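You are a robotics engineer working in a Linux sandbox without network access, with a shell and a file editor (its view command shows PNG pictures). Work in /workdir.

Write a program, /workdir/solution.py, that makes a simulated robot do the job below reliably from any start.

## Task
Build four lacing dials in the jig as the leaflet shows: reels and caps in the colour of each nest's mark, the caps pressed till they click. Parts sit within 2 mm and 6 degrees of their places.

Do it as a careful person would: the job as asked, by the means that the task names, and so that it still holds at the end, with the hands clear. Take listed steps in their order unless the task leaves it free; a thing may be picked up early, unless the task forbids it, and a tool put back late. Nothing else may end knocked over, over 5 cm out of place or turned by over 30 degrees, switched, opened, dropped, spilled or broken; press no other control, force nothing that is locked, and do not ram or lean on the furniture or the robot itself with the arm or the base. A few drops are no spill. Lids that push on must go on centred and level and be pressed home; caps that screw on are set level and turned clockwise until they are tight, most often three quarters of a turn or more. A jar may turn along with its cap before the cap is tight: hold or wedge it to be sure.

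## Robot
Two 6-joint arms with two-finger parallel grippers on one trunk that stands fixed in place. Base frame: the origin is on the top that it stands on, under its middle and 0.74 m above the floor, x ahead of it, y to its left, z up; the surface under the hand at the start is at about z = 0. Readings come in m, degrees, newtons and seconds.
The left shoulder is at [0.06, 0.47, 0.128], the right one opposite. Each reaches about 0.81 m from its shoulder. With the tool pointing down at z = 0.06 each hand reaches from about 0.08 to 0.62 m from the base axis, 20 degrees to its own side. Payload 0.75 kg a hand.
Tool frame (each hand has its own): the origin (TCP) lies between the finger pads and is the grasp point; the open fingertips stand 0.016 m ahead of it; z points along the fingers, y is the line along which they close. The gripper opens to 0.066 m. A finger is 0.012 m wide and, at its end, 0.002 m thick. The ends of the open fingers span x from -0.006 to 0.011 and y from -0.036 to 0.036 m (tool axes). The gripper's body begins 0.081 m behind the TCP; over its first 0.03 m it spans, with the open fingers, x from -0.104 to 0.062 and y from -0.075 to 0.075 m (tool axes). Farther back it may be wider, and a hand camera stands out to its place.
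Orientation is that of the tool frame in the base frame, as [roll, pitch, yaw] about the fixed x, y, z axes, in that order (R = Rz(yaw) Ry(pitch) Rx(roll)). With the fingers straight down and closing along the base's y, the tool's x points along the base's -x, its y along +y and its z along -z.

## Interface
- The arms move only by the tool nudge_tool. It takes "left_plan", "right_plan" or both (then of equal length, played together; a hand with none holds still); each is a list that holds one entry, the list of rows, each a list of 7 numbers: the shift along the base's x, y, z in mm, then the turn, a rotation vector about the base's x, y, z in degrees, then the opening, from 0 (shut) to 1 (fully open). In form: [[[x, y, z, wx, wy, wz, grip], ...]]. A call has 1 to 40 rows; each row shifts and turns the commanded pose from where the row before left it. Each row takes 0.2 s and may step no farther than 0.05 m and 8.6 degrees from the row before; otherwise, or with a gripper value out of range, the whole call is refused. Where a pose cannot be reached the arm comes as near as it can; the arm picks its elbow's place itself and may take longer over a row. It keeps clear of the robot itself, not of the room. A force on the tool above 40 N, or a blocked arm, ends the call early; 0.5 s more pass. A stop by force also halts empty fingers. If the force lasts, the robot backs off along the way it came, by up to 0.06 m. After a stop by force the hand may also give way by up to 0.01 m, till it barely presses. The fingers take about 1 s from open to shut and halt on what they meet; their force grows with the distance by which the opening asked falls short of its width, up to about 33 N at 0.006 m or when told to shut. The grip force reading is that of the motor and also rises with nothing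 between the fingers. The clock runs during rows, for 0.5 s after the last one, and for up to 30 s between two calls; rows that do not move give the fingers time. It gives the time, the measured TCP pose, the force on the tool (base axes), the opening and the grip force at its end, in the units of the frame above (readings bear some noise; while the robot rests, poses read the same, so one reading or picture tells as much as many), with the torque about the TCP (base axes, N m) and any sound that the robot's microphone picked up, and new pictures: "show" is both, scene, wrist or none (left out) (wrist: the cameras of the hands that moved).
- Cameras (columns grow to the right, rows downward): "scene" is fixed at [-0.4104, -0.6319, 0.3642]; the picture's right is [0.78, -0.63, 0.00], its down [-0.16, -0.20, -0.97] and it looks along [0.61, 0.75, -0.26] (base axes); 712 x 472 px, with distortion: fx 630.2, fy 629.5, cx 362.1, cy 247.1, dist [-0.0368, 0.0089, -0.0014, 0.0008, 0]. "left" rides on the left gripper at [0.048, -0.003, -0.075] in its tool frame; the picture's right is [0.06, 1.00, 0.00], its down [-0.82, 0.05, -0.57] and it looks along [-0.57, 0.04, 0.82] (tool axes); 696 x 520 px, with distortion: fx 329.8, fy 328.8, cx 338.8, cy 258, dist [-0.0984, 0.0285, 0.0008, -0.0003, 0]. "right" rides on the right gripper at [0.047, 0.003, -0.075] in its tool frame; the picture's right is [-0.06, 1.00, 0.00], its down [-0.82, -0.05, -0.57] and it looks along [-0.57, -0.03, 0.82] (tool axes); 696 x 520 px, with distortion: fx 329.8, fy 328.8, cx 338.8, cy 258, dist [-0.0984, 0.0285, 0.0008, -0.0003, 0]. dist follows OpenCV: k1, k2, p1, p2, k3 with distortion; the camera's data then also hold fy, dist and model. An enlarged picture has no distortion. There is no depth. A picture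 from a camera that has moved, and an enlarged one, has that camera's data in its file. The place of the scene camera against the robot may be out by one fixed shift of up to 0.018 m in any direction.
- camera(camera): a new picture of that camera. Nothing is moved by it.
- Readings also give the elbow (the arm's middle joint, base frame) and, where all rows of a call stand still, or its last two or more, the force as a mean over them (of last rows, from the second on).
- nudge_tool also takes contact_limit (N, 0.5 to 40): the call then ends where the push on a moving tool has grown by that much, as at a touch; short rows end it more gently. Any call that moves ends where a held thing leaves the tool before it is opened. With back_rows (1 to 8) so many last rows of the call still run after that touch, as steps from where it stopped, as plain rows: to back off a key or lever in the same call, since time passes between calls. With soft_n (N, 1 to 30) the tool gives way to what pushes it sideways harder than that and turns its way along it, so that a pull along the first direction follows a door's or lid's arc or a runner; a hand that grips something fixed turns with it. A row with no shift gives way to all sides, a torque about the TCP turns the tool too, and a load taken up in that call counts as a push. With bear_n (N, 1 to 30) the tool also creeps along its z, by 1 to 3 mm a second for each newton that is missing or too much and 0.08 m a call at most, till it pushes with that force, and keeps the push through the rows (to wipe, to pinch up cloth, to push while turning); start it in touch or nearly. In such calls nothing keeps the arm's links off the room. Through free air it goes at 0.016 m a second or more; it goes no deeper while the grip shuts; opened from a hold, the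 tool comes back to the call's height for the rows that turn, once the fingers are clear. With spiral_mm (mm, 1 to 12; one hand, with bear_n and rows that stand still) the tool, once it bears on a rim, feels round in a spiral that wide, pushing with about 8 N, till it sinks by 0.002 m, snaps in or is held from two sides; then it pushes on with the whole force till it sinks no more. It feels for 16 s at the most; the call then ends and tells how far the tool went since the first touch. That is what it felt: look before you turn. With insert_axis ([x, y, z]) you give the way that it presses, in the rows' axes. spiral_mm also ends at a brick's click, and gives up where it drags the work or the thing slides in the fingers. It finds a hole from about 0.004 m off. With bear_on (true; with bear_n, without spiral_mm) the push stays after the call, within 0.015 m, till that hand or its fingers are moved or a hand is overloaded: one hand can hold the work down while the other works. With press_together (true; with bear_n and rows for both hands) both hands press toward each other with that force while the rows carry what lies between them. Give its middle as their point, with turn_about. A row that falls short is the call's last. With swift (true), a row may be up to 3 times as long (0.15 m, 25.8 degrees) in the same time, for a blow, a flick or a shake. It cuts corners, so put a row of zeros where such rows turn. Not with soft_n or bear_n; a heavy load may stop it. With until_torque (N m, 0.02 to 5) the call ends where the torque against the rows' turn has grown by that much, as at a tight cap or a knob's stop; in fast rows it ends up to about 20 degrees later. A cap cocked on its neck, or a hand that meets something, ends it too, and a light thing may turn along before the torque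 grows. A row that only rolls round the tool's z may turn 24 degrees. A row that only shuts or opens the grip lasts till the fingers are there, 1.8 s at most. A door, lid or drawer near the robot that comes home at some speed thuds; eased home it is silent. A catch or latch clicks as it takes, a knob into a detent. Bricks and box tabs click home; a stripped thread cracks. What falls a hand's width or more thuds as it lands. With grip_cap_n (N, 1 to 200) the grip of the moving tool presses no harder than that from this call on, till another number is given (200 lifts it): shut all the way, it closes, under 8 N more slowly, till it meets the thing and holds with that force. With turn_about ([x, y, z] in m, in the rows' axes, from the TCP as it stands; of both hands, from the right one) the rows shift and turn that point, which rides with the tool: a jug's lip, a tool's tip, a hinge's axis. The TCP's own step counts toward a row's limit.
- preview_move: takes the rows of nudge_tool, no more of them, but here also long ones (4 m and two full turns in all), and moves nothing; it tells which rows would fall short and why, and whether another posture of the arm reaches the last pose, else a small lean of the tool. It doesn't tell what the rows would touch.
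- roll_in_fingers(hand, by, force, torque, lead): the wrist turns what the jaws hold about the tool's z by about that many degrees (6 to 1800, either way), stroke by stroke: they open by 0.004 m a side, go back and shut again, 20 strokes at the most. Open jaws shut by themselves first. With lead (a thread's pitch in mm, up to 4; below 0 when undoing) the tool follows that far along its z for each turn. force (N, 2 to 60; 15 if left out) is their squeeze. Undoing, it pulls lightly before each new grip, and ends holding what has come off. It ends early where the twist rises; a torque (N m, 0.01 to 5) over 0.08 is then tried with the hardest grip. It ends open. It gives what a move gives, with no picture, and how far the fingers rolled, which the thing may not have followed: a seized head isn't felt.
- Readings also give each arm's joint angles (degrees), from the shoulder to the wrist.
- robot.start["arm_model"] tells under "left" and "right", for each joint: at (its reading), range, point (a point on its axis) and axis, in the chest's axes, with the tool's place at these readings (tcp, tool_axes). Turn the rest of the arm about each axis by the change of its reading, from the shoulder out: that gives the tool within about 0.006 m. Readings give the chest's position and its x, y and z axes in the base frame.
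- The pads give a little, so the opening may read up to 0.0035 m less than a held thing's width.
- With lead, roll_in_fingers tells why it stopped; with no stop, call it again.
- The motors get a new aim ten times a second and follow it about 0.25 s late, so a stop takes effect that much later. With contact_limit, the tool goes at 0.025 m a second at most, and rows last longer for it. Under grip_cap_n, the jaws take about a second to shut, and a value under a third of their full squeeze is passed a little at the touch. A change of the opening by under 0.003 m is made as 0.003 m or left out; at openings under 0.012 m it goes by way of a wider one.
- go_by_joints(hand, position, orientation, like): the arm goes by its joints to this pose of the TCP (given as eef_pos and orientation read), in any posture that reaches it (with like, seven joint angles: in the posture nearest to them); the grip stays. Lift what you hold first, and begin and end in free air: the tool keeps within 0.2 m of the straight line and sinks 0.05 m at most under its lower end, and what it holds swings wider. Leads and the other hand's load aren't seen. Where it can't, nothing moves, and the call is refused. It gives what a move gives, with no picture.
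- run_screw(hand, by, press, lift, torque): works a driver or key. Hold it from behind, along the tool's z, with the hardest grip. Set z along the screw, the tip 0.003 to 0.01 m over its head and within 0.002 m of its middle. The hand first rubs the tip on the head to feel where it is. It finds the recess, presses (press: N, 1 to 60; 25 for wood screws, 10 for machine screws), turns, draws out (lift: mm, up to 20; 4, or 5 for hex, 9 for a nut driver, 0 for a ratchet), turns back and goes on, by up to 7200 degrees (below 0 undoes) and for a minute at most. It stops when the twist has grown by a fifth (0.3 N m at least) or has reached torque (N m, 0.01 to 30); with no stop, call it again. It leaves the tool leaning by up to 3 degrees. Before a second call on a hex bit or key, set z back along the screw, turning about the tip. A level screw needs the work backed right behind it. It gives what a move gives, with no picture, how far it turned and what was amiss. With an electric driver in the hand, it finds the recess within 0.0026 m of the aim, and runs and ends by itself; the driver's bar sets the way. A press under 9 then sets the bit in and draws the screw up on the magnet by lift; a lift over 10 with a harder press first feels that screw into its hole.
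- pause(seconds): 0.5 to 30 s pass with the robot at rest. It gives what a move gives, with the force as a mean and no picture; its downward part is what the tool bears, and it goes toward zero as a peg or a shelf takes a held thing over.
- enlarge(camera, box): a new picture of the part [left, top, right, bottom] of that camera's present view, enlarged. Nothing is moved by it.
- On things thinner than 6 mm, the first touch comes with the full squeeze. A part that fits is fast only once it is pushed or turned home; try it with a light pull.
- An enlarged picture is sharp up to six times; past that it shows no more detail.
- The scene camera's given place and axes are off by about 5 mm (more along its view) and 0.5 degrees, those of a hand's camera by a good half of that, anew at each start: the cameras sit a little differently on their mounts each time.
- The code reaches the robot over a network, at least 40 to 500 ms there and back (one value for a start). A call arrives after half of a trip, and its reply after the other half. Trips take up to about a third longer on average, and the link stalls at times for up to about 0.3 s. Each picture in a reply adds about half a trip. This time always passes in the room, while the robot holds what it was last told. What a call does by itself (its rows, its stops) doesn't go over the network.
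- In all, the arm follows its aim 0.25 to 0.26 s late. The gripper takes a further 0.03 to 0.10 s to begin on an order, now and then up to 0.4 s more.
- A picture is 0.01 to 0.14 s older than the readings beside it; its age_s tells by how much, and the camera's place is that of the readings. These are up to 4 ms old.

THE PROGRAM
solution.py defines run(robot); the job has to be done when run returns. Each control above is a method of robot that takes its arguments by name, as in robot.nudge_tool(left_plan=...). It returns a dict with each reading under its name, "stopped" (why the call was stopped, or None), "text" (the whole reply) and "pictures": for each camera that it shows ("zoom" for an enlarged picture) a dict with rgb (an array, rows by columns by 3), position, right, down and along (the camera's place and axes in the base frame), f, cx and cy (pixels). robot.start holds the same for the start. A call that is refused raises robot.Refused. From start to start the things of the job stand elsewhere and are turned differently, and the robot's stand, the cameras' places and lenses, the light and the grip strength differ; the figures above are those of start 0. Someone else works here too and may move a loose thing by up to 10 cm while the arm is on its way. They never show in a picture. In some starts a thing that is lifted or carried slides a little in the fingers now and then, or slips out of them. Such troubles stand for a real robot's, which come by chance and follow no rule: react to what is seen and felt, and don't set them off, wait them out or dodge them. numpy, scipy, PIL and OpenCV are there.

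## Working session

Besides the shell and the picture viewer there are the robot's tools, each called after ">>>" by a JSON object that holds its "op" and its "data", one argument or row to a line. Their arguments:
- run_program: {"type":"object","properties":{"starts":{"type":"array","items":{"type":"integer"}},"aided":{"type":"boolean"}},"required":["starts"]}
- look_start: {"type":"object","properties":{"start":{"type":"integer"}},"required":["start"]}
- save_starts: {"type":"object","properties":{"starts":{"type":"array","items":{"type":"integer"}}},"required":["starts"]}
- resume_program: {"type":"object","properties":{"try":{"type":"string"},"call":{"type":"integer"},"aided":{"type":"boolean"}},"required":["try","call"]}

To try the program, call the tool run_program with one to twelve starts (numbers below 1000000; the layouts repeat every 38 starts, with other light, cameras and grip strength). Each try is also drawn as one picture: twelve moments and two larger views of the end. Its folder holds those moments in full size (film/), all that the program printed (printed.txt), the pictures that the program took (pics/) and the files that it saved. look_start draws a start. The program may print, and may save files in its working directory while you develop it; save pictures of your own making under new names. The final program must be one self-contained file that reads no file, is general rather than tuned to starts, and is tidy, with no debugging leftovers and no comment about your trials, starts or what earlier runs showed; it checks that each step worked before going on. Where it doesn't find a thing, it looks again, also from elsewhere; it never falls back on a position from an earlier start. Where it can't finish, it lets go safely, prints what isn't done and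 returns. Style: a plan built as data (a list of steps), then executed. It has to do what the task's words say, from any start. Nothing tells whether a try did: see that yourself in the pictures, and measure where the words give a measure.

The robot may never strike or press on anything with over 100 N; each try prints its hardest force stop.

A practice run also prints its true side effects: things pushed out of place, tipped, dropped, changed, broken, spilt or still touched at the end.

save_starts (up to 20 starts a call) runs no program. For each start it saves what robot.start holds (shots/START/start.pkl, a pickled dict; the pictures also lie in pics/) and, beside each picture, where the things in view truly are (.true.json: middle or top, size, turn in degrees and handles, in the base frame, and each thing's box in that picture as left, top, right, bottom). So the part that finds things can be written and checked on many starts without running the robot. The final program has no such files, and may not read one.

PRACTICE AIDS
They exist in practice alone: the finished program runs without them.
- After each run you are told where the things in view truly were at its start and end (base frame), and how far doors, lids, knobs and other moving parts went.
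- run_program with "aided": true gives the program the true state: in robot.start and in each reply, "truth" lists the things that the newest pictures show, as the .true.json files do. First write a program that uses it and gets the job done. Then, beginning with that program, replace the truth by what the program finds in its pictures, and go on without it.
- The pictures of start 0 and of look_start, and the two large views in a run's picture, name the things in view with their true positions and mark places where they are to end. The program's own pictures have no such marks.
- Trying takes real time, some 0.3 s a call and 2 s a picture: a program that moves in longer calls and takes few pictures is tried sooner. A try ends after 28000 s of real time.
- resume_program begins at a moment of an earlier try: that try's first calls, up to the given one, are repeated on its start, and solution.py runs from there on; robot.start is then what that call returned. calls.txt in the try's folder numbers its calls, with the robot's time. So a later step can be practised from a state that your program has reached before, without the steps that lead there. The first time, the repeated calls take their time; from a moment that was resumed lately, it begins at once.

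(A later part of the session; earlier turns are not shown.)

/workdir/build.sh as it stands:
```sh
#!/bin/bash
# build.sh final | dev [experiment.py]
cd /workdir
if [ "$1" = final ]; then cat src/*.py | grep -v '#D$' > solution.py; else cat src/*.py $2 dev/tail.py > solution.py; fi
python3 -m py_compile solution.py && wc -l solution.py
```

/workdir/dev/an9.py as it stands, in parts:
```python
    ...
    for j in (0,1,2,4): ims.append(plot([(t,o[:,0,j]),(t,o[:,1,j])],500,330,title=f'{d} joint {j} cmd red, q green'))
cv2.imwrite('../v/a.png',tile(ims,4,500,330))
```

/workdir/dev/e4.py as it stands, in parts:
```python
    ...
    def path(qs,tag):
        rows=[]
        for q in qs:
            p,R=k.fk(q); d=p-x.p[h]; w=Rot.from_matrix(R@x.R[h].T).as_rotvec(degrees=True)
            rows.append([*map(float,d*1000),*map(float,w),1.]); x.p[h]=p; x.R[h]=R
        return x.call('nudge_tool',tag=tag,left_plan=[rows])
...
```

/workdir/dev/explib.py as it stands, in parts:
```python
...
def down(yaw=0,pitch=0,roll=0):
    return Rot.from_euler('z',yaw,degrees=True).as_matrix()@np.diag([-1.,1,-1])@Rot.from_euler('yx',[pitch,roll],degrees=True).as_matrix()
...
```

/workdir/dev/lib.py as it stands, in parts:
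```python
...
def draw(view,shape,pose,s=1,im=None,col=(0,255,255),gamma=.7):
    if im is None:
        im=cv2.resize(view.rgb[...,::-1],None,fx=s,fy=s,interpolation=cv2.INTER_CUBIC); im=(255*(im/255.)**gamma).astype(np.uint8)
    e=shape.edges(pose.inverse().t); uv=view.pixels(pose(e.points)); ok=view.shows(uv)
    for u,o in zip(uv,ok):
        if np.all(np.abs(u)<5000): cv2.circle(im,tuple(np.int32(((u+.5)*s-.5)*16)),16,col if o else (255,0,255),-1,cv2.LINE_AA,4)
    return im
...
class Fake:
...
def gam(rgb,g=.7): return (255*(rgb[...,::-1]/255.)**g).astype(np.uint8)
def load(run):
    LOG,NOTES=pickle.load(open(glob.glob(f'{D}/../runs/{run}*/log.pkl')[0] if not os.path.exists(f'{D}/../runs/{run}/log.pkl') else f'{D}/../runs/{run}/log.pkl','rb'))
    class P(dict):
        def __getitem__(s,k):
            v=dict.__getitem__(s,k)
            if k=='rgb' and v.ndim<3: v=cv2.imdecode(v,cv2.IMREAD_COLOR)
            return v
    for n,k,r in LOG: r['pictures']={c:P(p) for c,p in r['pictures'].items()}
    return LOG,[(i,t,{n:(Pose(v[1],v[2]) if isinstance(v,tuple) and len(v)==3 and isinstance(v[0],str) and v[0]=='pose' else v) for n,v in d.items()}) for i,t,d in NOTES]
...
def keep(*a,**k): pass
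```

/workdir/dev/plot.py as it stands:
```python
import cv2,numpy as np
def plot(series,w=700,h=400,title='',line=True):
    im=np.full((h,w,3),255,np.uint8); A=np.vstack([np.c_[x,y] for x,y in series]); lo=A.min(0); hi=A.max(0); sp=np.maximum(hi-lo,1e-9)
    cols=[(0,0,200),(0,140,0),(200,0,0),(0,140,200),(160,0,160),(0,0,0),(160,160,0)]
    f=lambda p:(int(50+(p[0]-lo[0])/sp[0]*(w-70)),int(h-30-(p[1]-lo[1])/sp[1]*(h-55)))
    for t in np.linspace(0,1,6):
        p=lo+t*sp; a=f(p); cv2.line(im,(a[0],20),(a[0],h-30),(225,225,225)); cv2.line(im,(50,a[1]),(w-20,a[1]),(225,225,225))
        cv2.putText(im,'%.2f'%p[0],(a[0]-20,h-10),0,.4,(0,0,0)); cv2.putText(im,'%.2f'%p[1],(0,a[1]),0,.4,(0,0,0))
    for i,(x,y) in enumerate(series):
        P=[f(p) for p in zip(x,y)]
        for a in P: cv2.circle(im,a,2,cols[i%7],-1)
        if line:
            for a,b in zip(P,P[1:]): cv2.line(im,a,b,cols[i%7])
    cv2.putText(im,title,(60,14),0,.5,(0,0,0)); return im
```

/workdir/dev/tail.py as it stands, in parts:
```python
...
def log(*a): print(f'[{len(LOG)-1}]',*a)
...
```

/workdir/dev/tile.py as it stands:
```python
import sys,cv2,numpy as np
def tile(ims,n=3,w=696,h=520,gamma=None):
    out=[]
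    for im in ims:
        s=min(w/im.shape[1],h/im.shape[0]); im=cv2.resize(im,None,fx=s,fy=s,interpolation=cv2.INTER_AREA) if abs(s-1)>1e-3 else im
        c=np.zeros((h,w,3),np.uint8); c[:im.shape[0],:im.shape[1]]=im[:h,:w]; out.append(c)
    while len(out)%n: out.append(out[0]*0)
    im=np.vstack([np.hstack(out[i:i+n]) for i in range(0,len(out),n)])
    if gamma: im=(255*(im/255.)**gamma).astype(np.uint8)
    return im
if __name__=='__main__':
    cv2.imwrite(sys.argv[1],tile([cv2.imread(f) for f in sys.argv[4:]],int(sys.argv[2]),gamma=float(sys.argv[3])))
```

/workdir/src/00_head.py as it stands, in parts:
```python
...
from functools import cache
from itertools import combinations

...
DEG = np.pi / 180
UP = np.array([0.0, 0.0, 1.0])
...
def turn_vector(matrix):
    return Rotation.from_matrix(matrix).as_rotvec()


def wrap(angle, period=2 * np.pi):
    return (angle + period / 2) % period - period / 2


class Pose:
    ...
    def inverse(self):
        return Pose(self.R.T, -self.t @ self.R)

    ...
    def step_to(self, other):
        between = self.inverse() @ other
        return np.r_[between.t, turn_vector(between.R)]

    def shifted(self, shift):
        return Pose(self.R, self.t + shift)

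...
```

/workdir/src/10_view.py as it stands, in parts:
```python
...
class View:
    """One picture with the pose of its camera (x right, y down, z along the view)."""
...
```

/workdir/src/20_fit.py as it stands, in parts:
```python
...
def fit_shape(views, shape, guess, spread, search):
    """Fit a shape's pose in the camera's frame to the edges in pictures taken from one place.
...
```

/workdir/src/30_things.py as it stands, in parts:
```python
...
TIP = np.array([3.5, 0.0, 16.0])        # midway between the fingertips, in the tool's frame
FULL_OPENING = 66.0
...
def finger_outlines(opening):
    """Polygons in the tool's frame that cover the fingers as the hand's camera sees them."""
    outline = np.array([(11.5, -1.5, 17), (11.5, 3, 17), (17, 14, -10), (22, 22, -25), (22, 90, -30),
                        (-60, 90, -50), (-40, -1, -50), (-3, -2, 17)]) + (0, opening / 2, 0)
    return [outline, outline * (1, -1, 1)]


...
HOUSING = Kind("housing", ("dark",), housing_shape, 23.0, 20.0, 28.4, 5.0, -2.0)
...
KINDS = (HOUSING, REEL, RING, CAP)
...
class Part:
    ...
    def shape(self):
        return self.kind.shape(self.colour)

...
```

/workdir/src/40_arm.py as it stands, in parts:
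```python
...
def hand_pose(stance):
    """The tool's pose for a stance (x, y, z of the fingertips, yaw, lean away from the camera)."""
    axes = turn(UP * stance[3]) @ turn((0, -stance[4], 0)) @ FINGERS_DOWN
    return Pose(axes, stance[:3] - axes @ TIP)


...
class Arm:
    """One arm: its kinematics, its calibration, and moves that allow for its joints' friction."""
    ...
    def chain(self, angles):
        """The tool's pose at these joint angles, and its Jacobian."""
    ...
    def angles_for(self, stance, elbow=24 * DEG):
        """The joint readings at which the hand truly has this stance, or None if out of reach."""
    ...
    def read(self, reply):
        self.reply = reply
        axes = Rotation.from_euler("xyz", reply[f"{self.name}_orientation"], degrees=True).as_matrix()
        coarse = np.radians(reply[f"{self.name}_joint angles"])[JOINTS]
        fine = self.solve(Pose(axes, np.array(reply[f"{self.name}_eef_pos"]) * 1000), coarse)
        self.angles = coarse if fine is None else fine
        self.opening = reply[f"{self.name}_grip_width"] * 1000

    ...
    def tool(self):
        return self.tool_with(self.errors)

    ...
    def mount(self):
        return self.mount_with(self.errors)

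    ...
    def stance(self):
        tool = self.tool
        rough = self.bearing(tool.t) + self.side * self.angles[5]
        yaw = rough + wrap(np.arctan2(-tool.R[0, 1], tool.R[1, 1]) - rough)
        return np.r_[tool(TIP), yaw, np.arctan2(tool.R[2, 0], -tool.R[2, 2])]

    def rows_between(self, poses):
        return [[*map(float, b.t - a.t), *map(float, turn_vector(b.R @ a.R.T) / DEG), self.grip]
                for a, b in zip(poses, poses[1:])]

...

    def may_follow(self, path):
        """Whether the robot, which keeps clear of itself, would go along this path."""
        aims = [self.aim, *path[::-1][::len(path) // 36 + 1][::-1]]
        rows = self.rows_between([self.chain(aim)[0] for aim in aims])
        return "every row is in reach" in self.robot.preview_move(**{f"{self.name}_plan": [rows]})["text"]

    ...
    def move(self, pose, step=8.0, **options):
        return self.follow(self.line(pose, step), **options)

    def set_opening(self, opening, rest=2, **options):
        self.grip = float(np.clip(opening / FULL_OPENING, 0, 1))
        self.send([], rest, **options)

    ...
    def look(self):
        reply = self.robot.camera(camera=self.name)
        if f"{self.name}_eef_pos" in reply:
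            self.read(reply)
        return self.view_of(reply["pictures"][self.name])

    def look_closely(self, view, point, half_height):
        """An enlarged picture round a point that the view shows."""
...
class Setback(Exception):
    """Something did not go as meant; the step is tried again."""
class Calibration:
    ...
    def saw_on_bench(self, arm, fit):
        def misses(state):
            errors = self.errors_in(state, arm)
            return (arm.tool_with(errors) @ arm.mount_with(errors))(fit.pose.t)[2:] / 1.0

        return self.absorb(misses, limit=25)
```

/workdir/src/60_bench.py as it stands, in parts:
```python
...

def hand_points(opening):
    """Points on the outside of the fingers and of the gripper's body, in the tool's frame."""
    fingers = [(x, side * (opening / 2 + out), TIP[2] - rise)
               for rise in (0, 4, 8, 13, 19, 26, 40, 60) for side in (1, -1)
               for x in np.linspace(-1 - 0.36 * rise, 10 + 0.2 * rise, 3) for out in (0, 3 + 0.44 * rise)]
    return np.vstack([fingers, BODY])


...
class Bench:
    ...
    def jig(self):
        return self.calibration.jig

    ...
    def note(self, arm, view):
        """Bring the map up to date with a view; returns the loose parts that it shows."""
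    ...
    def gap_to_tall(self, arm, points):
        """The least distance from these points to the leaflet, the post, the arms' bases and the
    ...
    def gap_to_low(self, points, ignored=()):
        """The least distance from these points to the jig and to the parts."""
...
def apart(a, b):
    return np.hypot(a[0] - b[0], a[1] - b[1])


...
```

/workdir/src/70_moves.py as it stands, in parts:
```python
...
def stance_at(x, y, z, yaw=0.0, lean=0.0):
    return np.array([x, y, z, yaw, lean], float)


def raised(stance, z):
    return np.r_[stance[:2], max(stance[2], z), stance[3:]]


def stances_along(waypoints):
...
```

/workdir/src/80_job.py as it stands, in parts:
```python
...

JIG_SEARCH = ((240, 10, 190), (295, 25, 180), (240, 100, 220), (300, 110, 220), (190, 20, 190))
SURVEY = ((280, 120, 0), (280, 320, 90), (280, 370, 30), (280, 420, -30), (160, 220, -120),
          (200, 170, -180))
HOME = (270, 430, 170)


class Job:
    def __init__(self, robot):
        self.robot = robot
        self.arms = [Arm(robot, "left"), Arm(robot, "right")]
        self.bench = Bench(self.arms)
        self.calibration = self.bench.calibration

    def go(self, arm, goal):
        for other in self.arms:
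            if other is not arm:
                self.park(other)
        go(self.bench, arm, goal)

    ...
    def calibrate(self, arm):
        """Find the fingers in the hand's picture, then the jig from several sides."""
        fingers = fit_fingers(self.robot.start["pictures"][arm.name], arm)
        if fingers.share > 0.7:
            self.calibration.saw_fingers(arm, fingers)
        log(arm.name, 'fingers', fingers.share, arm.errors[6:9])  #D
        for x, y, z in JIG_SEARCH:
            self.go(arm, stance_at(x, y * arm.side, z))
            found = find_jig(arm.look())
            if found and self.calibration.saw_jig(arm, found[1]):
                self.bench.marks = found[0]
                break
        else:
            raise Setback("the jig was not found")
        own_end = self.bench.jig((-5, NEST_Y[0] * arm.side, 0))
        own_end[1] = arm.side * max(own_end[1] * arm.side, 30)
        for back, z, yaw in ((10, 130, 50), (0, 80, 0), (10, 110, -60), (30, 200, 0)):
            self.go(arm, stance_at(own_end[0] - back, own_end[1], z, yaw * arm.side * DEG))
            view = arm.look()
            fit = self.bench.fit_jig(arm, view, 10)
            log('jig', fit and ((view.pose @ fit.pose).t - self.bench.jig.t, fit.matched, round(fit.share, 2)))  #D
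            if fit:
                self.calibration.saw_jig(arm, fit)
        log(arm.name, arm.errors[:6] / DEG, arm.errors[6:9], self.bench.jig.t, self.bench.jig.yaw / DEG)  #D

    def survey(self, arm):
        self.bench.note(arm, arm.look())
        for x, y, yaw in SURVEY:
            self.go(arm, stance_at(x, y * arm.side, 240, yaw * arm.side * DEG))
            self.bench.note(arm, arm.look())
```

```bash
cd /workdir; python3 - <<'E'
s=open('src/80_job.py').read()
s=s.replace('JIG_SEARCH = ((240, 10, 190), (295, 25, 180), (240, 100, 220), (300, 110, 220), (190, 20, 190))','JIG_SEARCH = ((228, 10, 195), (292, 25, 180), (230, 100, 220), (300, 110, 220), (190, 20, 190))')
s=s.replace('''        for x, y, z in JIG_SEARCH:
            self.go(arm, stance_at(x, y * arm.side, z))''','''        places = JIG_SEARCH
        if self.bench.marks:
            x, y, _ = self.bench.jig((-40, 0, 0))
            places = ((x, max(y * arm.side, 25), 180), *places)
        for x, y, z in places:
            self.go(arm, stance_at(x, y * arm.side, z))''')
s+='''
    # ------------------------------------------------------------------------ picking

    def stances_for(self, arm, kind, place, ignored=(), leans=LEANS, yaws=None):
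        """The ways this hand can stand round a part at a place, each with its cost."""
        bearing = arm.bearing(place)
        if yaws is None:
            yaws = np.arange(-270, 270, 15) * DEG
        if apart(place, arm.pivots[0]) > 680:
            return []
        holds = []
        for yaw, lean in product(yaws, leans):
            if abs(yaw - bearing) > 160 * DEG:
                continue
            stance = stance_at(place[0], place[1], place[2] + kind.tips + 3 * abs(np.sin(lean)), yaw, lean)
            pose = hand_pose(stance)
            tall = self.bench.gap_to_tall(arm, pose(hand_points(FULL_OPENING)))
            if tall < 8:
                continue
            for spare in (7.0, 4.0):
                low = self.bench.gap_to_low(pose(hand_points(kind.width + 2 * spare)), ignored)
                if low > 5:
                    break
            if low > 1.5:
                cost = (max(0, 9 - low) ** 2 / 4 + max(0, 35 - tall) ** 2 / 40 + 7 - spare
                        + abs(lean) / (3 * DEG) + (wrap(yaw - bearing / 2) / 1.2) ** 2)
                holds.append(Hold(cost, arm, stance, kind.width + 2 * spare))
        return sorted(holds, key=lambda hold: hold.cost)

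    def settle(self, arm, target, slack, tries=8):
        """Correct until the fingertips are within slack (sideways, upward) of a pose's."""
        for _ in range(tries):
            if not arm.move(target):
                raise Setback("the hand met something")
            miss = arm.tool(TIP) - target(TIP)
            log('  settle', miss, turn_vector(arm.tool.R @ target.R.T) / DEG, arm.bias / DEG)  #D
            if np.hypot(*miss[:2]) < slack[0] and abs(miss[2]) < slack[1]:
                return True
        return False

    def fit_standing(self, view, part, search):
        spread = [4, 4, 3, 0.4 * DEG, 0.4 * DEG, 10 * DEG if part.kind is HOUSING else 1e-4]
        return fit_shape([view], part.shape, view.pose.inverse() @ part.pose, spread, search)

    def pick(self, hold, part):
        arm, kind = hold.arm, part.kind
        arm.grip = hold.opening / FULL_OPENING
        self.go(arm, raised(hold.stance, 52))
        view = arm.look()
        found = [p for p in self.bench.note(arm, view) if apart(p.pose.t, part.pose.t) < 14
                 and (p.kind, p.colour) == (kind, part.colour)]
        if not found:
            raise Setback(f"the {kind.name} has moved")
        part = found[0]
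        fit = self.fit_standing(view, part, 2.5)
        keep('standing', kind=kind.name, colour=part.colour, arm=arm.name, pose=fit.pose, cam=view.pose)  #D
        log('standing', kind.name, part.pose.t, (view.pose @ fit.pose).t, round(fit.share, 2), fit.matched)  #D
        if fit.share < 0.5:
            raise Setback(f"that is no upright {kind.name}")
        self.calibration.saw_on_bench(arm, fit)
        part.pose = arm.tool @ arm.mount @ fit.pose
        target = hand_pose(np.r_[part.pose.t + UP * hold.stance[2], hold.stance[3:]])
        self.settle(arm, target.shifted(UP * (kind.height - kind.tips + 5)), (2.5, 4))
        self.settle(arm, target.shifted(UP * 3), (1.8, 3))
        self.settle(arm, target, (1.8, 0.9))
        arm.set_opening(0)
        log('grip', arm.opening, arm.reply[arm.name + '_grasp_force'], arm.tool(TIP) - target(TIP))  #D
        if abs(arm.opening - kind.width) > 4:
            raise Setback(f"the fingers missed the {kind.name}")
        in_hand = arm.tool.inverse() @ part.pose
        in_hand.t[1] = 0
        self.bench.loose.remove(part)
        return replace(part, pose=in_hand)

    def fit_held(self, arm, view, held):
        close = arm.look_closely(view, arm.tool(held.pose((0, 0, held.kind.height / 2))), held.kind.radius + 7)
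        spread = [2, 2, 2, 3 * DEG, 3 * DEG, 5 * DEG if held.kind is HOUSING else 1e-4]
        fit = fit_shape([close], held.shape, arm.mount.inverse() @ held.pose, spread, 2.5)
        keep('held', kind=held.kind.name, colour=held.colour, arm=arm.name, pose=fit.pose, cam=view.pose, mount=arm.mount, opening=arm.opening)  #D
        step = held.pose.step_to(arm.mount @ fit.pose)  #D
        log('held', (arm.mount @ fit.pose).t, step[:3], step[3:] / DEG, round(fit.share, 2), fit.matched)  #D
        return fit
'''
s=s.replace('''HOME = (270, 430, 170)
''','''HOME = (270, 430, 170)
LEANS = np.radians([0, 15, -15, 30])


@dataclass
class Hold:
    cost: float
    arm: Arm
    stance: np.ndarray
    opening: float
''')
open('src/80_job.py','w').write(s)
s=open('src/00_head.py').read()
s=s.replace('import combinations','import combinations, product')
open('src/00_head.py','w').write(s)
s=open('src/60_bench.py').read()
s=s.replace('def hand_points','@cache\ndef hand_points')
open('src/60_bench.py','w').write(s)
E
cat > dev/x2.py <<'E'
def experiment(robot):
    job=Job(robot); b=job.bench
    for a in job.arms: job.calibrate(a)
    for a in job.arms[::-1]: job.survey(a)
    for kind in KINDS:
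        opts=[(h.cost,h,p) for p in b.loose if p.kind is kind for a in job.arms for h in job.stances_for(a,kind,p.pose.t,[p],leans=[0])[:1] if apart(p.pose.t,a.pivots[0])<480]
        _,h,p=min(opts,key=lambda o:o[0]); a=h.arm; o=job.arms[a is job.arms[0]]
        log(kind.name,a.name,h.stance,h.cost)
        # views of the standing part from several sides
        for dz,dyaw,lean in((45,0,0),(25,70,0),(25,-70,25),(45,0,-15)):
            job.go(a,stance_at(*p.pose.t[:2],kind.height+dz,h.stance[3]+dyaw*DEG,lean*DEG)); v=a.look()
            z=a.look_closely(v,p.pose((0,0,kind.height/2)),kind.radius+10)
            keep('around',kind=kind.name,colour=p.colour,arm=a.name,cam=v.pose,part=p.pose,mount=a.mount,opening=a.opening)
        held=job.pick(h,p); down=a.tool
        job.fit_held(a,a.look(),held)
        a.move(a.tool.shifted(UP*60)); held.pose=a.mount@job.fit_held(a,a.look(),held).pose
        s=a.side
        job.go(a,stance_at(260,200*s,130,-90*s*DEG,0))
        go(b,o,stance_at(260,-200*s,130,90*s*DEG,0))
        a.move(hand_pose(stance_at(260,45*s,110,-90*s*DEG,55*DEG)),step=25); o.grip=1.
        o.move(hand_pose(stance_at(260,-45*s,100,90*s*DEG,42*DEG)),step=25)
        o.look_closely(o.look(),a.tool(held.pose.t),32); keep('under')
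        o.move(hand_pose(stance_at(260,-200*s,130,90*s*DEG,0)),step=25); a.move(hand_pose(stance_at(260,200*s,130,-90*s*DEG,0)),step=25)
        job.go(a,raised(h.stance,40)); held.pose=a.mount@job.fit_held(a,a.look(),held).pose
        job.settle(a,down.shifted(UP*1),(2,1)); a.set_opening(h.opening); a.move(a.tool.shifted(UP*50)); b.note(a,a.look())
E
./build.sh dev dev/x2.py
```

```text
1204 solution.py
```

>>> {"op": "run_program", "data": {
  "starts": [0]
}}

```text
start 0: the program crashed; ended at 119 s after 88 calls; force stops 0; side effects: none; picture: runs/012_start0/film.png
truly, at the start (base frame, m): dial housing middle [0.405, 0.167, 0.01], turned -81.0 degrees; blue lace reel middle [0.387, 0.446, 0.008], turned 22.0 degrees; ratchet ring middle [0.36, -0.138, 0.004], turned 161.0 degrees; blue lace reel middle [0.242, 0.338, 0.008], turned 83.0 degrees; ratchet ring middle [0.147, 0.14, 0.004], turned 70.0 degrees; dial housing middle [0.213, 0.188, 0.01], turned 22.0 degrees; red lace reel middle [0.14, 0.042, 0.008], turned -151.0 degrees; ratchet ring middle [0.127, -0.021, 0.004], turned 5.0 degrees; red lace reel middle [0.137, 0.282, 0.008], turned 83.0 degrees; ratchet ring middle [0.133, -0.235, 0.004], turned -106.0 degrees; blue dial cap middle [0.297, -0.149, 0.006], turned 57.0 degrees; blue dial cap middle [0.224, -0.151, 0.006], turned -80.0 degrees; red dial cap middle [0.401, -0.01, 0.006], turned -154.0 degrees; red dial cap middle [0.134, -0.336, 0.006], turned 139.0 degrees; leaflet middle [0.564, 0.158, 0.133], turned -89.0 degrees
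truly, at the end (base frame, m): dial housing middle [0.405, 0.167, 0.01], turned -81.0 degrees; blue lace reel middle [0.387, 0.446, 0.008], turned 22.0 degrees; ratchet ring middle [0.36, -0.138, 0.004], turned 161.0 degrees; dial housing middle [0.126, 0.21, 0.01], turned -95.0 degrees; blue lace reel middle [0.242, 0.338, 0.008], turned 83.0 degrees; ratchet ring middle [0.147, 0.14, 0.004], turned 70.0 degrees; dial housing middle [0.213, 0.188, 0.01], turned 22.0 degrees; red lace reel middle [0.14, 0.042, 0.008], turned -151.0 degrees; ratchet ring middle [0.127, -0.021, 0.004], turned 5.0 degrees; dial housing middle [0.188, 0.314, 0.01], turned 173.0 degrees; red lace reel middle [0.137, 0.282, 0.008], turned 83.0 degrees; ratchet ring middle [0.133, -0.235, 0.004], turned -106.0 degrees; blue dial cap middle [0.297, -0.149, 0.006], turned 57.0 degrees; blue dial cap middle [0.224, -0.151, 0.006], turned -80.0 degrees; red dial cap middle [0.401, -0.01, 0.006], turned -154.0 degrees; red dial cap middle [0.134, -0.336, 0.006], turned 139.0 degrees
[0] left fingers 0.9895833333333334 [ 0.55  0.73 -0.62]
[8] jig (array([-0.54,  0.08,  0.94]), 187, 0.98)
[11] jig (array([-0.02,  0.66, -0.46]), 295, 1.0)
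[14] jig (array([ 0.20,  0.35, -0.39]), 336, 0.97)
[17] jig (array([ 0.25, -0.21,  0.37]), 428, 0.93)
[17] left [ 0.00  0.00  0.09 -4.59  0.69  0.40] [ 0.61  0.11 -0.64] [ 284.34   58.91   16.00] 1.4522367136247953
[17] right fingers 1.0 [ 0.49  0.06  5.14]
[25] jig (array([-0.61,  0.10, -0.29]), 142, 0.8)
[28] jig (array([ 1.18, -0.07,  0.37]), 275, 0.95)
[31] jig (array([ 0.92, -0.80,  0.02]), 283, 0.84)
[34] jig (array([ 1.29, -0.38,  0.37]), 338, 0.74)
[34] right [ 2.28  0.88 -0.77 -5.15 -0.83  5.60] [ 1.18  0.03  5.16] [ 276.21   51.91   16.00] 0.035949907255610015
[74] housing left [188.73 314.92   5.00  -0.52   0.00] 0.004989596609588992
[87] calls 88 pics 33 cpu 5 t [117.6]
Traceback (most recent call last):
  File "solution.py", line 1201, in run
    try: _run(rec)
         ~~~~^^^^^
  File "solution.py", line 1163, in experiment
    job.go(a,stance_at(*p.pose.t[:2],kind.height+dz,h.stance[3]+dyaw*DEG,lean*DEG)); v=a.look()
    ~~~~~~^^^^^^^^^^^^^^^^^^^^^^^^^^^^^^^^^^^^^^^^^^^^^^^^^^^^^^^^^^^^^^^^^^^^^^^^^
  File "solution.py", line 1030, in go
    go(self.bench, arm, goal)
    ~~^^^^^^^^^^^^^^^^^^^^^^^
  File "solution.py", line 999, in go
    if path is None or not arm.follow(path):
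                           ~~~~~~~~~~^^^^^^
  File "solution.py", line 580, in follow
    arrived = self.send(self.led(path), **options)
  File "solution.py", line 566, in send
    self.read(self.robot.nudge_tool(**{f"{self.name}_plan": [rows[first:first + 40]]}, **options))
              ~~~~~~~~~~~~~~~~~~~~~^^^^^^^^^^^^^^^^^^^^^^^^^^^^^^^^^^^^^^^^^^^^^^^^^^^^^^^^^^^^^^
  File "solution.py", line 1193, in f
    r=getattr(s.rb,n)(**k); s.add(n,k,r); s.last=r
Refused: row 7 steps farther than a row can; nothing moved
```

```bash
cd /workdir/dev; cat > t1.py <<'E'
from lib import *
L,N=load('012_start0')
n,k,r=L[-1]; print(n); print(np.array(k['left_plan'][0]))
r=[r for n,k,r in L if 'left_eef_pos' in r][-1]; print(r['left_joint angles'])
a=Arm(Fake(L[0][2]),'left')
for s in stances_along([stance_at(188,315,68,-.52+70*DEG,0),stance_at(188,315,68,-.52-70*DEG,25*DEG)]): print(s,a.angles_for(s)/DEG)
E
python3 t1.py | head -70
```

```text
preview_move
[[-19.04  -7.09   6.39  50.90  -2.66  -2.19   1.00]
 [ -0.09  -0.18  11.71  -0.06   0.10  -0.17   1.00]
 [  0.79  -0.55   0.31  -0.36   0.12   3.19   1.00]
 [  1.04  -0.66   0.40  -0.48   0.12   4.18   1.00]
 [  1.27  -0.70   0.48  -0.58   0.09   5.08   1.00]
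 [  1.46  -0.67   0.55  -0.66   0.03   5.85   1.00]
 [  1.58  -0.57   0.59  -0.70  -0.05   6.43   1.00]
 [  1.62  -0.43   0.61  -0.71  -0.15   6.79   1.00]
 [  1.58  -0.26   0.60  -0.67  -0.25   6.92   1.00]
 [  1.45  -0.09   0.56  -0.60  -0.33   6.80   1.00]
 [  1.27   0.04   0.50  -0.50  -0.39   6.44   1.00]
 [  1.06   0.14   0.43  -0.39  -0.41   5.86   1.00]
 [  0.83   0.19   0.36  -0.29  -0.39   5.09   1.00]
 [  0.62   0.19   0.28  -0.19  -0.34   4.19   1.00]
 [  0.43   0.17   0.20  -0.12  -0.27   3.20   1.00]
 [  0.03   0.02  -1.50   0.01  -0.01   0.02   1.00]
 [  0.03   0.02  -1.50   0.01  -0.01   0.02   1.00]]
[22.7, -26.7, 0.0, 154.1, 37.0, 50.7, -95.9]
[ 188.00  315.00   68.00    0.65    0.01] [ 50.00 -22.99 141.59  -0.57  61.38  87.35]
[ 188.00  315.00   68.00    0.58    0.02] [ 50.69 -23.03 141.62  -1.31  61.30  84.78]
[ 188.00  315.00   68.00    0.51    0.03] [ 51.48 -23.14 141.71  -2.13  61.15  81.80]
[ 188.00  315.00   68.00    0.43    0.05] [ 52.34 -23.35 141.89  -3.04  60.89  78.43]
[ 188.00  315.00   68.00    0.34    0.06] [ 53.24 -23.69 142.18  -4.00  60.50  74.66]
[ 188.00  315.00   68.00    0.24    0.08] [ 54.16 -24.19 142.59  -4.98  59.96  70.46]
[ 188.00  315.00   68.00    0.14    0.10] [ 55.03 -24.86 143.15  -5.93  59.24  65.83]
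[ 188.00  315.00   68.00    0.03    0.12] [ 55.81 -25.72 143.85  -6.78  58.34  60.71]
[188.00 315.00  68.00  -0.09   0.14] [ 56.41 -26.76 144.70  -7.46  57.25  55.05]
[188.00 315.00  68.00  -0.21   0.16] [ 56.75 -27.99 145.67  -7.87  55.97  48.77]
[188.00 315.00  68.00  -0.33   0.18] [ 56.74 -29.37 146.73  -7.89  54.53  41.78]
[188.00 315.00  68.00  -0.46   0.21] [ 56.28 -30.85 147.85  -7.38  52.98  33.97]
[188.00 315.00  68.00  -0.58   0.23] [ 55.28 -32.36 148.96  -6.21  51.38  25.21]
[188.00 315.00  68.00  -0.71   0.25] [ 53.69 -33.81 150.02  -4.23  49.85  15.43]
[188.00 315.00  68.00  -0.83   0.27] [ 51.50 -35.08 150.97  -1.40  48.52   4.62]
[188.00 315.00  68.00  -0.95   0.30] [ 48.74 -36.07 151.76   2.26  47.55  -7.09]
[188.00 315.00  68.00  -1.07   0.32] [ 45.56 -36.68 152.35   6.53  47.09 -19.36]
[188.00 315.00  68.00  -1.18   0.34] [ 42.14 -36.85 152.71  11.06  47.22 -31.73]
[188.00 315.00  68.00  -1.28   0.35] [ 38.73 -36.58 152.85  15.44  47.92 -43.62]
[188.00 315.00  68.00  -1.38   0.37] [ 35.52 -35.93 152.79  19.33  49.06 -54.58]
[188.00 315.00  68.00  -1.47   0.39] [ 32.66 -34.98 152.55  22.56  50.48 -64.30]
[188.00 315.00  68.00  -1.55   0.40] [ 30.24 -33.85 152.19  25.09  52.01 -72.67]
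[188.00 315.00  68.00  -1.62   0.42] [ 28.27 -32.65 151.74  26.97  53.51 -79.71]
[188.00 315.00  68.00  -1.69   0.43] [ 26.72 -31.47 151.26  28.34  54.90 -85.49]
[188.00 315.00  68.00  -1.74   0.44] [ 25.53 -30.38 150.79  29.29  56.12 -90.15]
```

```bash
cd /workdir; python3 - <<'E'
s=open('src/40_arm.py').read()
s=s.replace('np.arctan2(tool.R[2, 0], -tool.R[2, 2])','np.arctan2(-tool.R[2, 0], -tool.R[2, 2])')
a=s.index('    def rows_between'); b=s.index('    def may_follow')
s=s[:a]+'''    def rows(self, aims, longest=(45.0, 8.0)):
        """Rows that take the commanded pose through these joint aims, in steps the robot accepts."""
        poses, rows = [self.chain(aim)[0] for aim in (self.aim, *aims)], []
        for a, b in zip(poses, poses[1:]):
            step = np.array([b.t - a.t, turn_vector(b.R @ a.R.T) / DEG])
            count = int(np.max(np.linalg.norm(step, axis=1) / longest)) + 1
            rows += [[*(step.ravel() / count).tolist(), self.grip]] * count
        return rows

'''+s[b:]
s=s.replace('''        aims = [self.aim, *path[::-1][::len(path) // 36 + 1][::-1]]
        rows = self.rows_between([self.chain(aim)[0] for aim in aims])
''','''        rows = self.rows(path[::-1][::len(path) // 36 + 1][::-1], longest=np.inf)
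''')
open('src/40_arm.py','w').write(s)
E
./build.sh dev dev/x2.py
```

```text
1198 solution.py
```

>>> {"op": "run_program", "data": {
  "starts": [0]
}}

```text
start 0: the program crashed; ended at 198 s after 144 calls; force stops 0; side effects: none; picture: runs/013_start0/film.png
truly, at the start (base frame, m): dial housing middle [0.405, 0.167, 0.01], turned -81.0 degrees; blue lace reel middle [0.387, 0.446, 0.008], turned 22.0 degrees; ratchet ring middle [0.36, -0.138, 0.004], turned 161.0 degrees; blue lace reel middle [0.242, 0.338, 0.008], turned 83.0 degrees; ratchet ring middle [0.147, 0.14, 0.004], turned 70.0 degrees; dial housing middle [0.213, 0.188, 0.01], turned 22.0 degrees; red lace reel middle [0.14, 0.042, 0.008], turned -151.0 degrees; ratchet ring middle [0.127, -0.021, 0.004], turned 5.0 degrees; red lace reel middle [0.137, 0.282, 0.008], turned 83.0 degrees; ratchet ring middle [0.133, -0.235, 0.004], turned -106.0 degrees; blue dial cap middle [0.297, -0.149, 0.006], turned 57.0 degrees; blue dial cap middle [0.224, -0.151, 0.006], turned -80.0 degrees; red dial cap middle [0.401, -0.01, 0.006], turned -154.0 degrees; red dial cap middle [0.134, -0.336, 0.006], turned 139.0 degrees; leaflet middle [0.564, 0.158, 0.133], turned -89.0 degrees
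truly, at the end (base frame, m): dial housing middle [0.405, 0.167, 0.01], turned -81.0 degrees; blue lace reel middle [0.387, 0.446, 0.008], turned 22.0 degrees; ratchet ring middle [0.36, -0.138, 0.004], turned 161.0 degrees; dial housing middle [0.126, 0.21, 0.01], turned -95.0 degrees; blue lace reel middle [0.242, 0.338, 0.008], turned 83.0 degrees; ratchet ring middle [0.147, 0.14, 0.004], turned 70.0 degrees; dial housing middle [0.213, 0.188, 0.01], turned 22.0 degrees; red lace reel middle [0.14, 0.042, 0.008], turned -151.0 degrees; ratchet ring middle [0.127, -0.021, 0.004], turned 5.0 degrees; dial housing middle [0.189, 0.313, 0.01], turned 172.0 degrees; red lace reel middle [0.137, 0.282, 0.008], turned 83.0 degrees; ratchet ring middle [0.133, -0.235, 0.004], turned -106.0 degrees; blue dial cap middle [0.297, -0.149, 0.006], turned 57.0 degrees; blue dial cap middle [0.222, -0.202, 0.006], turned -77.0 degrees; red dial cap middle [0.401, -0.01, 0.006], turned -154.0 degrees; red dial cap middle [0.134, -0.336, 0.006], turned 139.0 degrees
[0] left fingers 0.9895833333333334 [ 0.55  0.73 -0.62]
[8] jig (array([-0.32, -0.01,  1.05]), 191, 0.98)
[11] jig (array([-0.46,  0.94, -0.46]), 290, 1.0)
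[14] jig (array([ 0.05,  0.26, -0.33]), 332, 0.96)
[17] jig (array([ 0.27,  0.28,  0.10]), 436, 0.95)
[17] left [-0.01 -0.01  0.11 -4.51  0.70  0.22] [ 0.61  0.10 -0.60] [ 283.91   58.91   16.00] 1.313365263295568
[17] right fingers 1.0 [ 0.49  0.06  5.14]
[25] jig (array([ 0.63, -0.06,  0.09]), 146, 0.8)
[28] jig (array([ 0.64,  0.18,  0.42]), 282, 0.97)
[31] jig (array([ 1.08, -0.04,  0.93]), 279, 0.83)
[34] jig (array([ 0.68, -0.38,  0.12]), 348, 0.76)
[34] right [ 2.36  0.87 -0.76 -5.28 -0.89  5.66] [ 1.04  0.10  5.13] [ 276.48   52.01   16.00] 0.008161247315871565
[74] housing left [188.58 314.58   5.00  -0.52   0.00] 0.004893195802425066
[93] standing housing [ 188.29  316.31    0.00] [ 187.85  316.57    1.18] 1.0 115
[94]   settle [-0.16 -0.31  0.70] [-0.30 -0.24 -0.20] [ 0.58  0.79 -0.49 -0.26 -0.62  0.63]
[95]   settle [-0.13  0.59 -0.08] [-0.24 -0.05 -0.07] [ 0.68  0.91 -0.61 -0.34 -0.51  0.83]
[96]   settle [ 0.35 -0.08  0.14] [-0.13  0.02 -0.11] [ 0.76  0.93 -0.61 -0.41 -0.49  1.01]
[97] grip 27.599999999999998 32.5 [ 0.36 -0.06 -0.14]
[99] held [ 3.72 -0.02 21.05] [-0.06 -0.10 -0.20] [-1.02 -0.13  0.35] 0.66 53
[102] held [  3.70   0.01  21.06] [-0.04 -0.13 -0.20] [-1.04 -0.11  0.18] 0.68 54
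[118] held [ 3.63 -0.01 21.08] [-0.04 -0.06 -0.03] [ 0.08  0.23 -0.27] 0.65 53
[119]   settle [-0.08  0.27  1.15] [-0.60 -0.71 -0.11] [ 0.34  0.87 -0.59 -0.38 -0.57  0.39]
[120]   settle [ 0.65 -0.70  0.39] [-0.19 -0.37 -0.10] [ 0.26  0.95 -0.62 -0.27 -0.44  0.28]
[123] reel right [ 231.56 -145.15   10.00    0.52    0.00] 0.0002484151422781663
[144] calls 145 pics 54 cpu 6 t [197.6]
Traceback (most recent call last):
  File "solution.py", line 1195, in run
    try: _run(rec)
         ~~~~^^^^^
  File "solution.py", line 1160, in experiment
    held=job.pick(h,p); down=a.tool
  File "solution.py", line 1117, in pick
    raise Setback(f"the {kind.name} has moved")
<run_path>.Setback: the reel has moved
```

```bash
cd /workdir/dev; cat > showheld.py <<'E'
from lib import *
L,N=load(sys.argv[1]); K={k.name:k for k in KINDS}; ims=[]
for i,t,d in N:
    if t=='held':
        v=View(L[i][2]['pictures']['zoom'],d['cam'],[d['mount'].inverse()(o) for o in finger_outlines(d['opening'])]); im=draw(v,K[d['kind']].shape(d['colour']),d['pose'])
        cv2.putText(im,str(i),(5,25),0,.8,(0,255,255),2); ims.append(im)
    if t=='under': ims.append(gam(L[i][2]['pictures']['zoom']['rgb']))
sel=eval(sys.argv[2]) if len(sys.argv)>2 else range(len(ims))
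print(len(ims)); cv2.imwrite('../v/a.png',tile([ims[j] for j in sel if j<len(ims)],3,600,446))
E
python3 showheld.py 013_start0
```

```text
4
```

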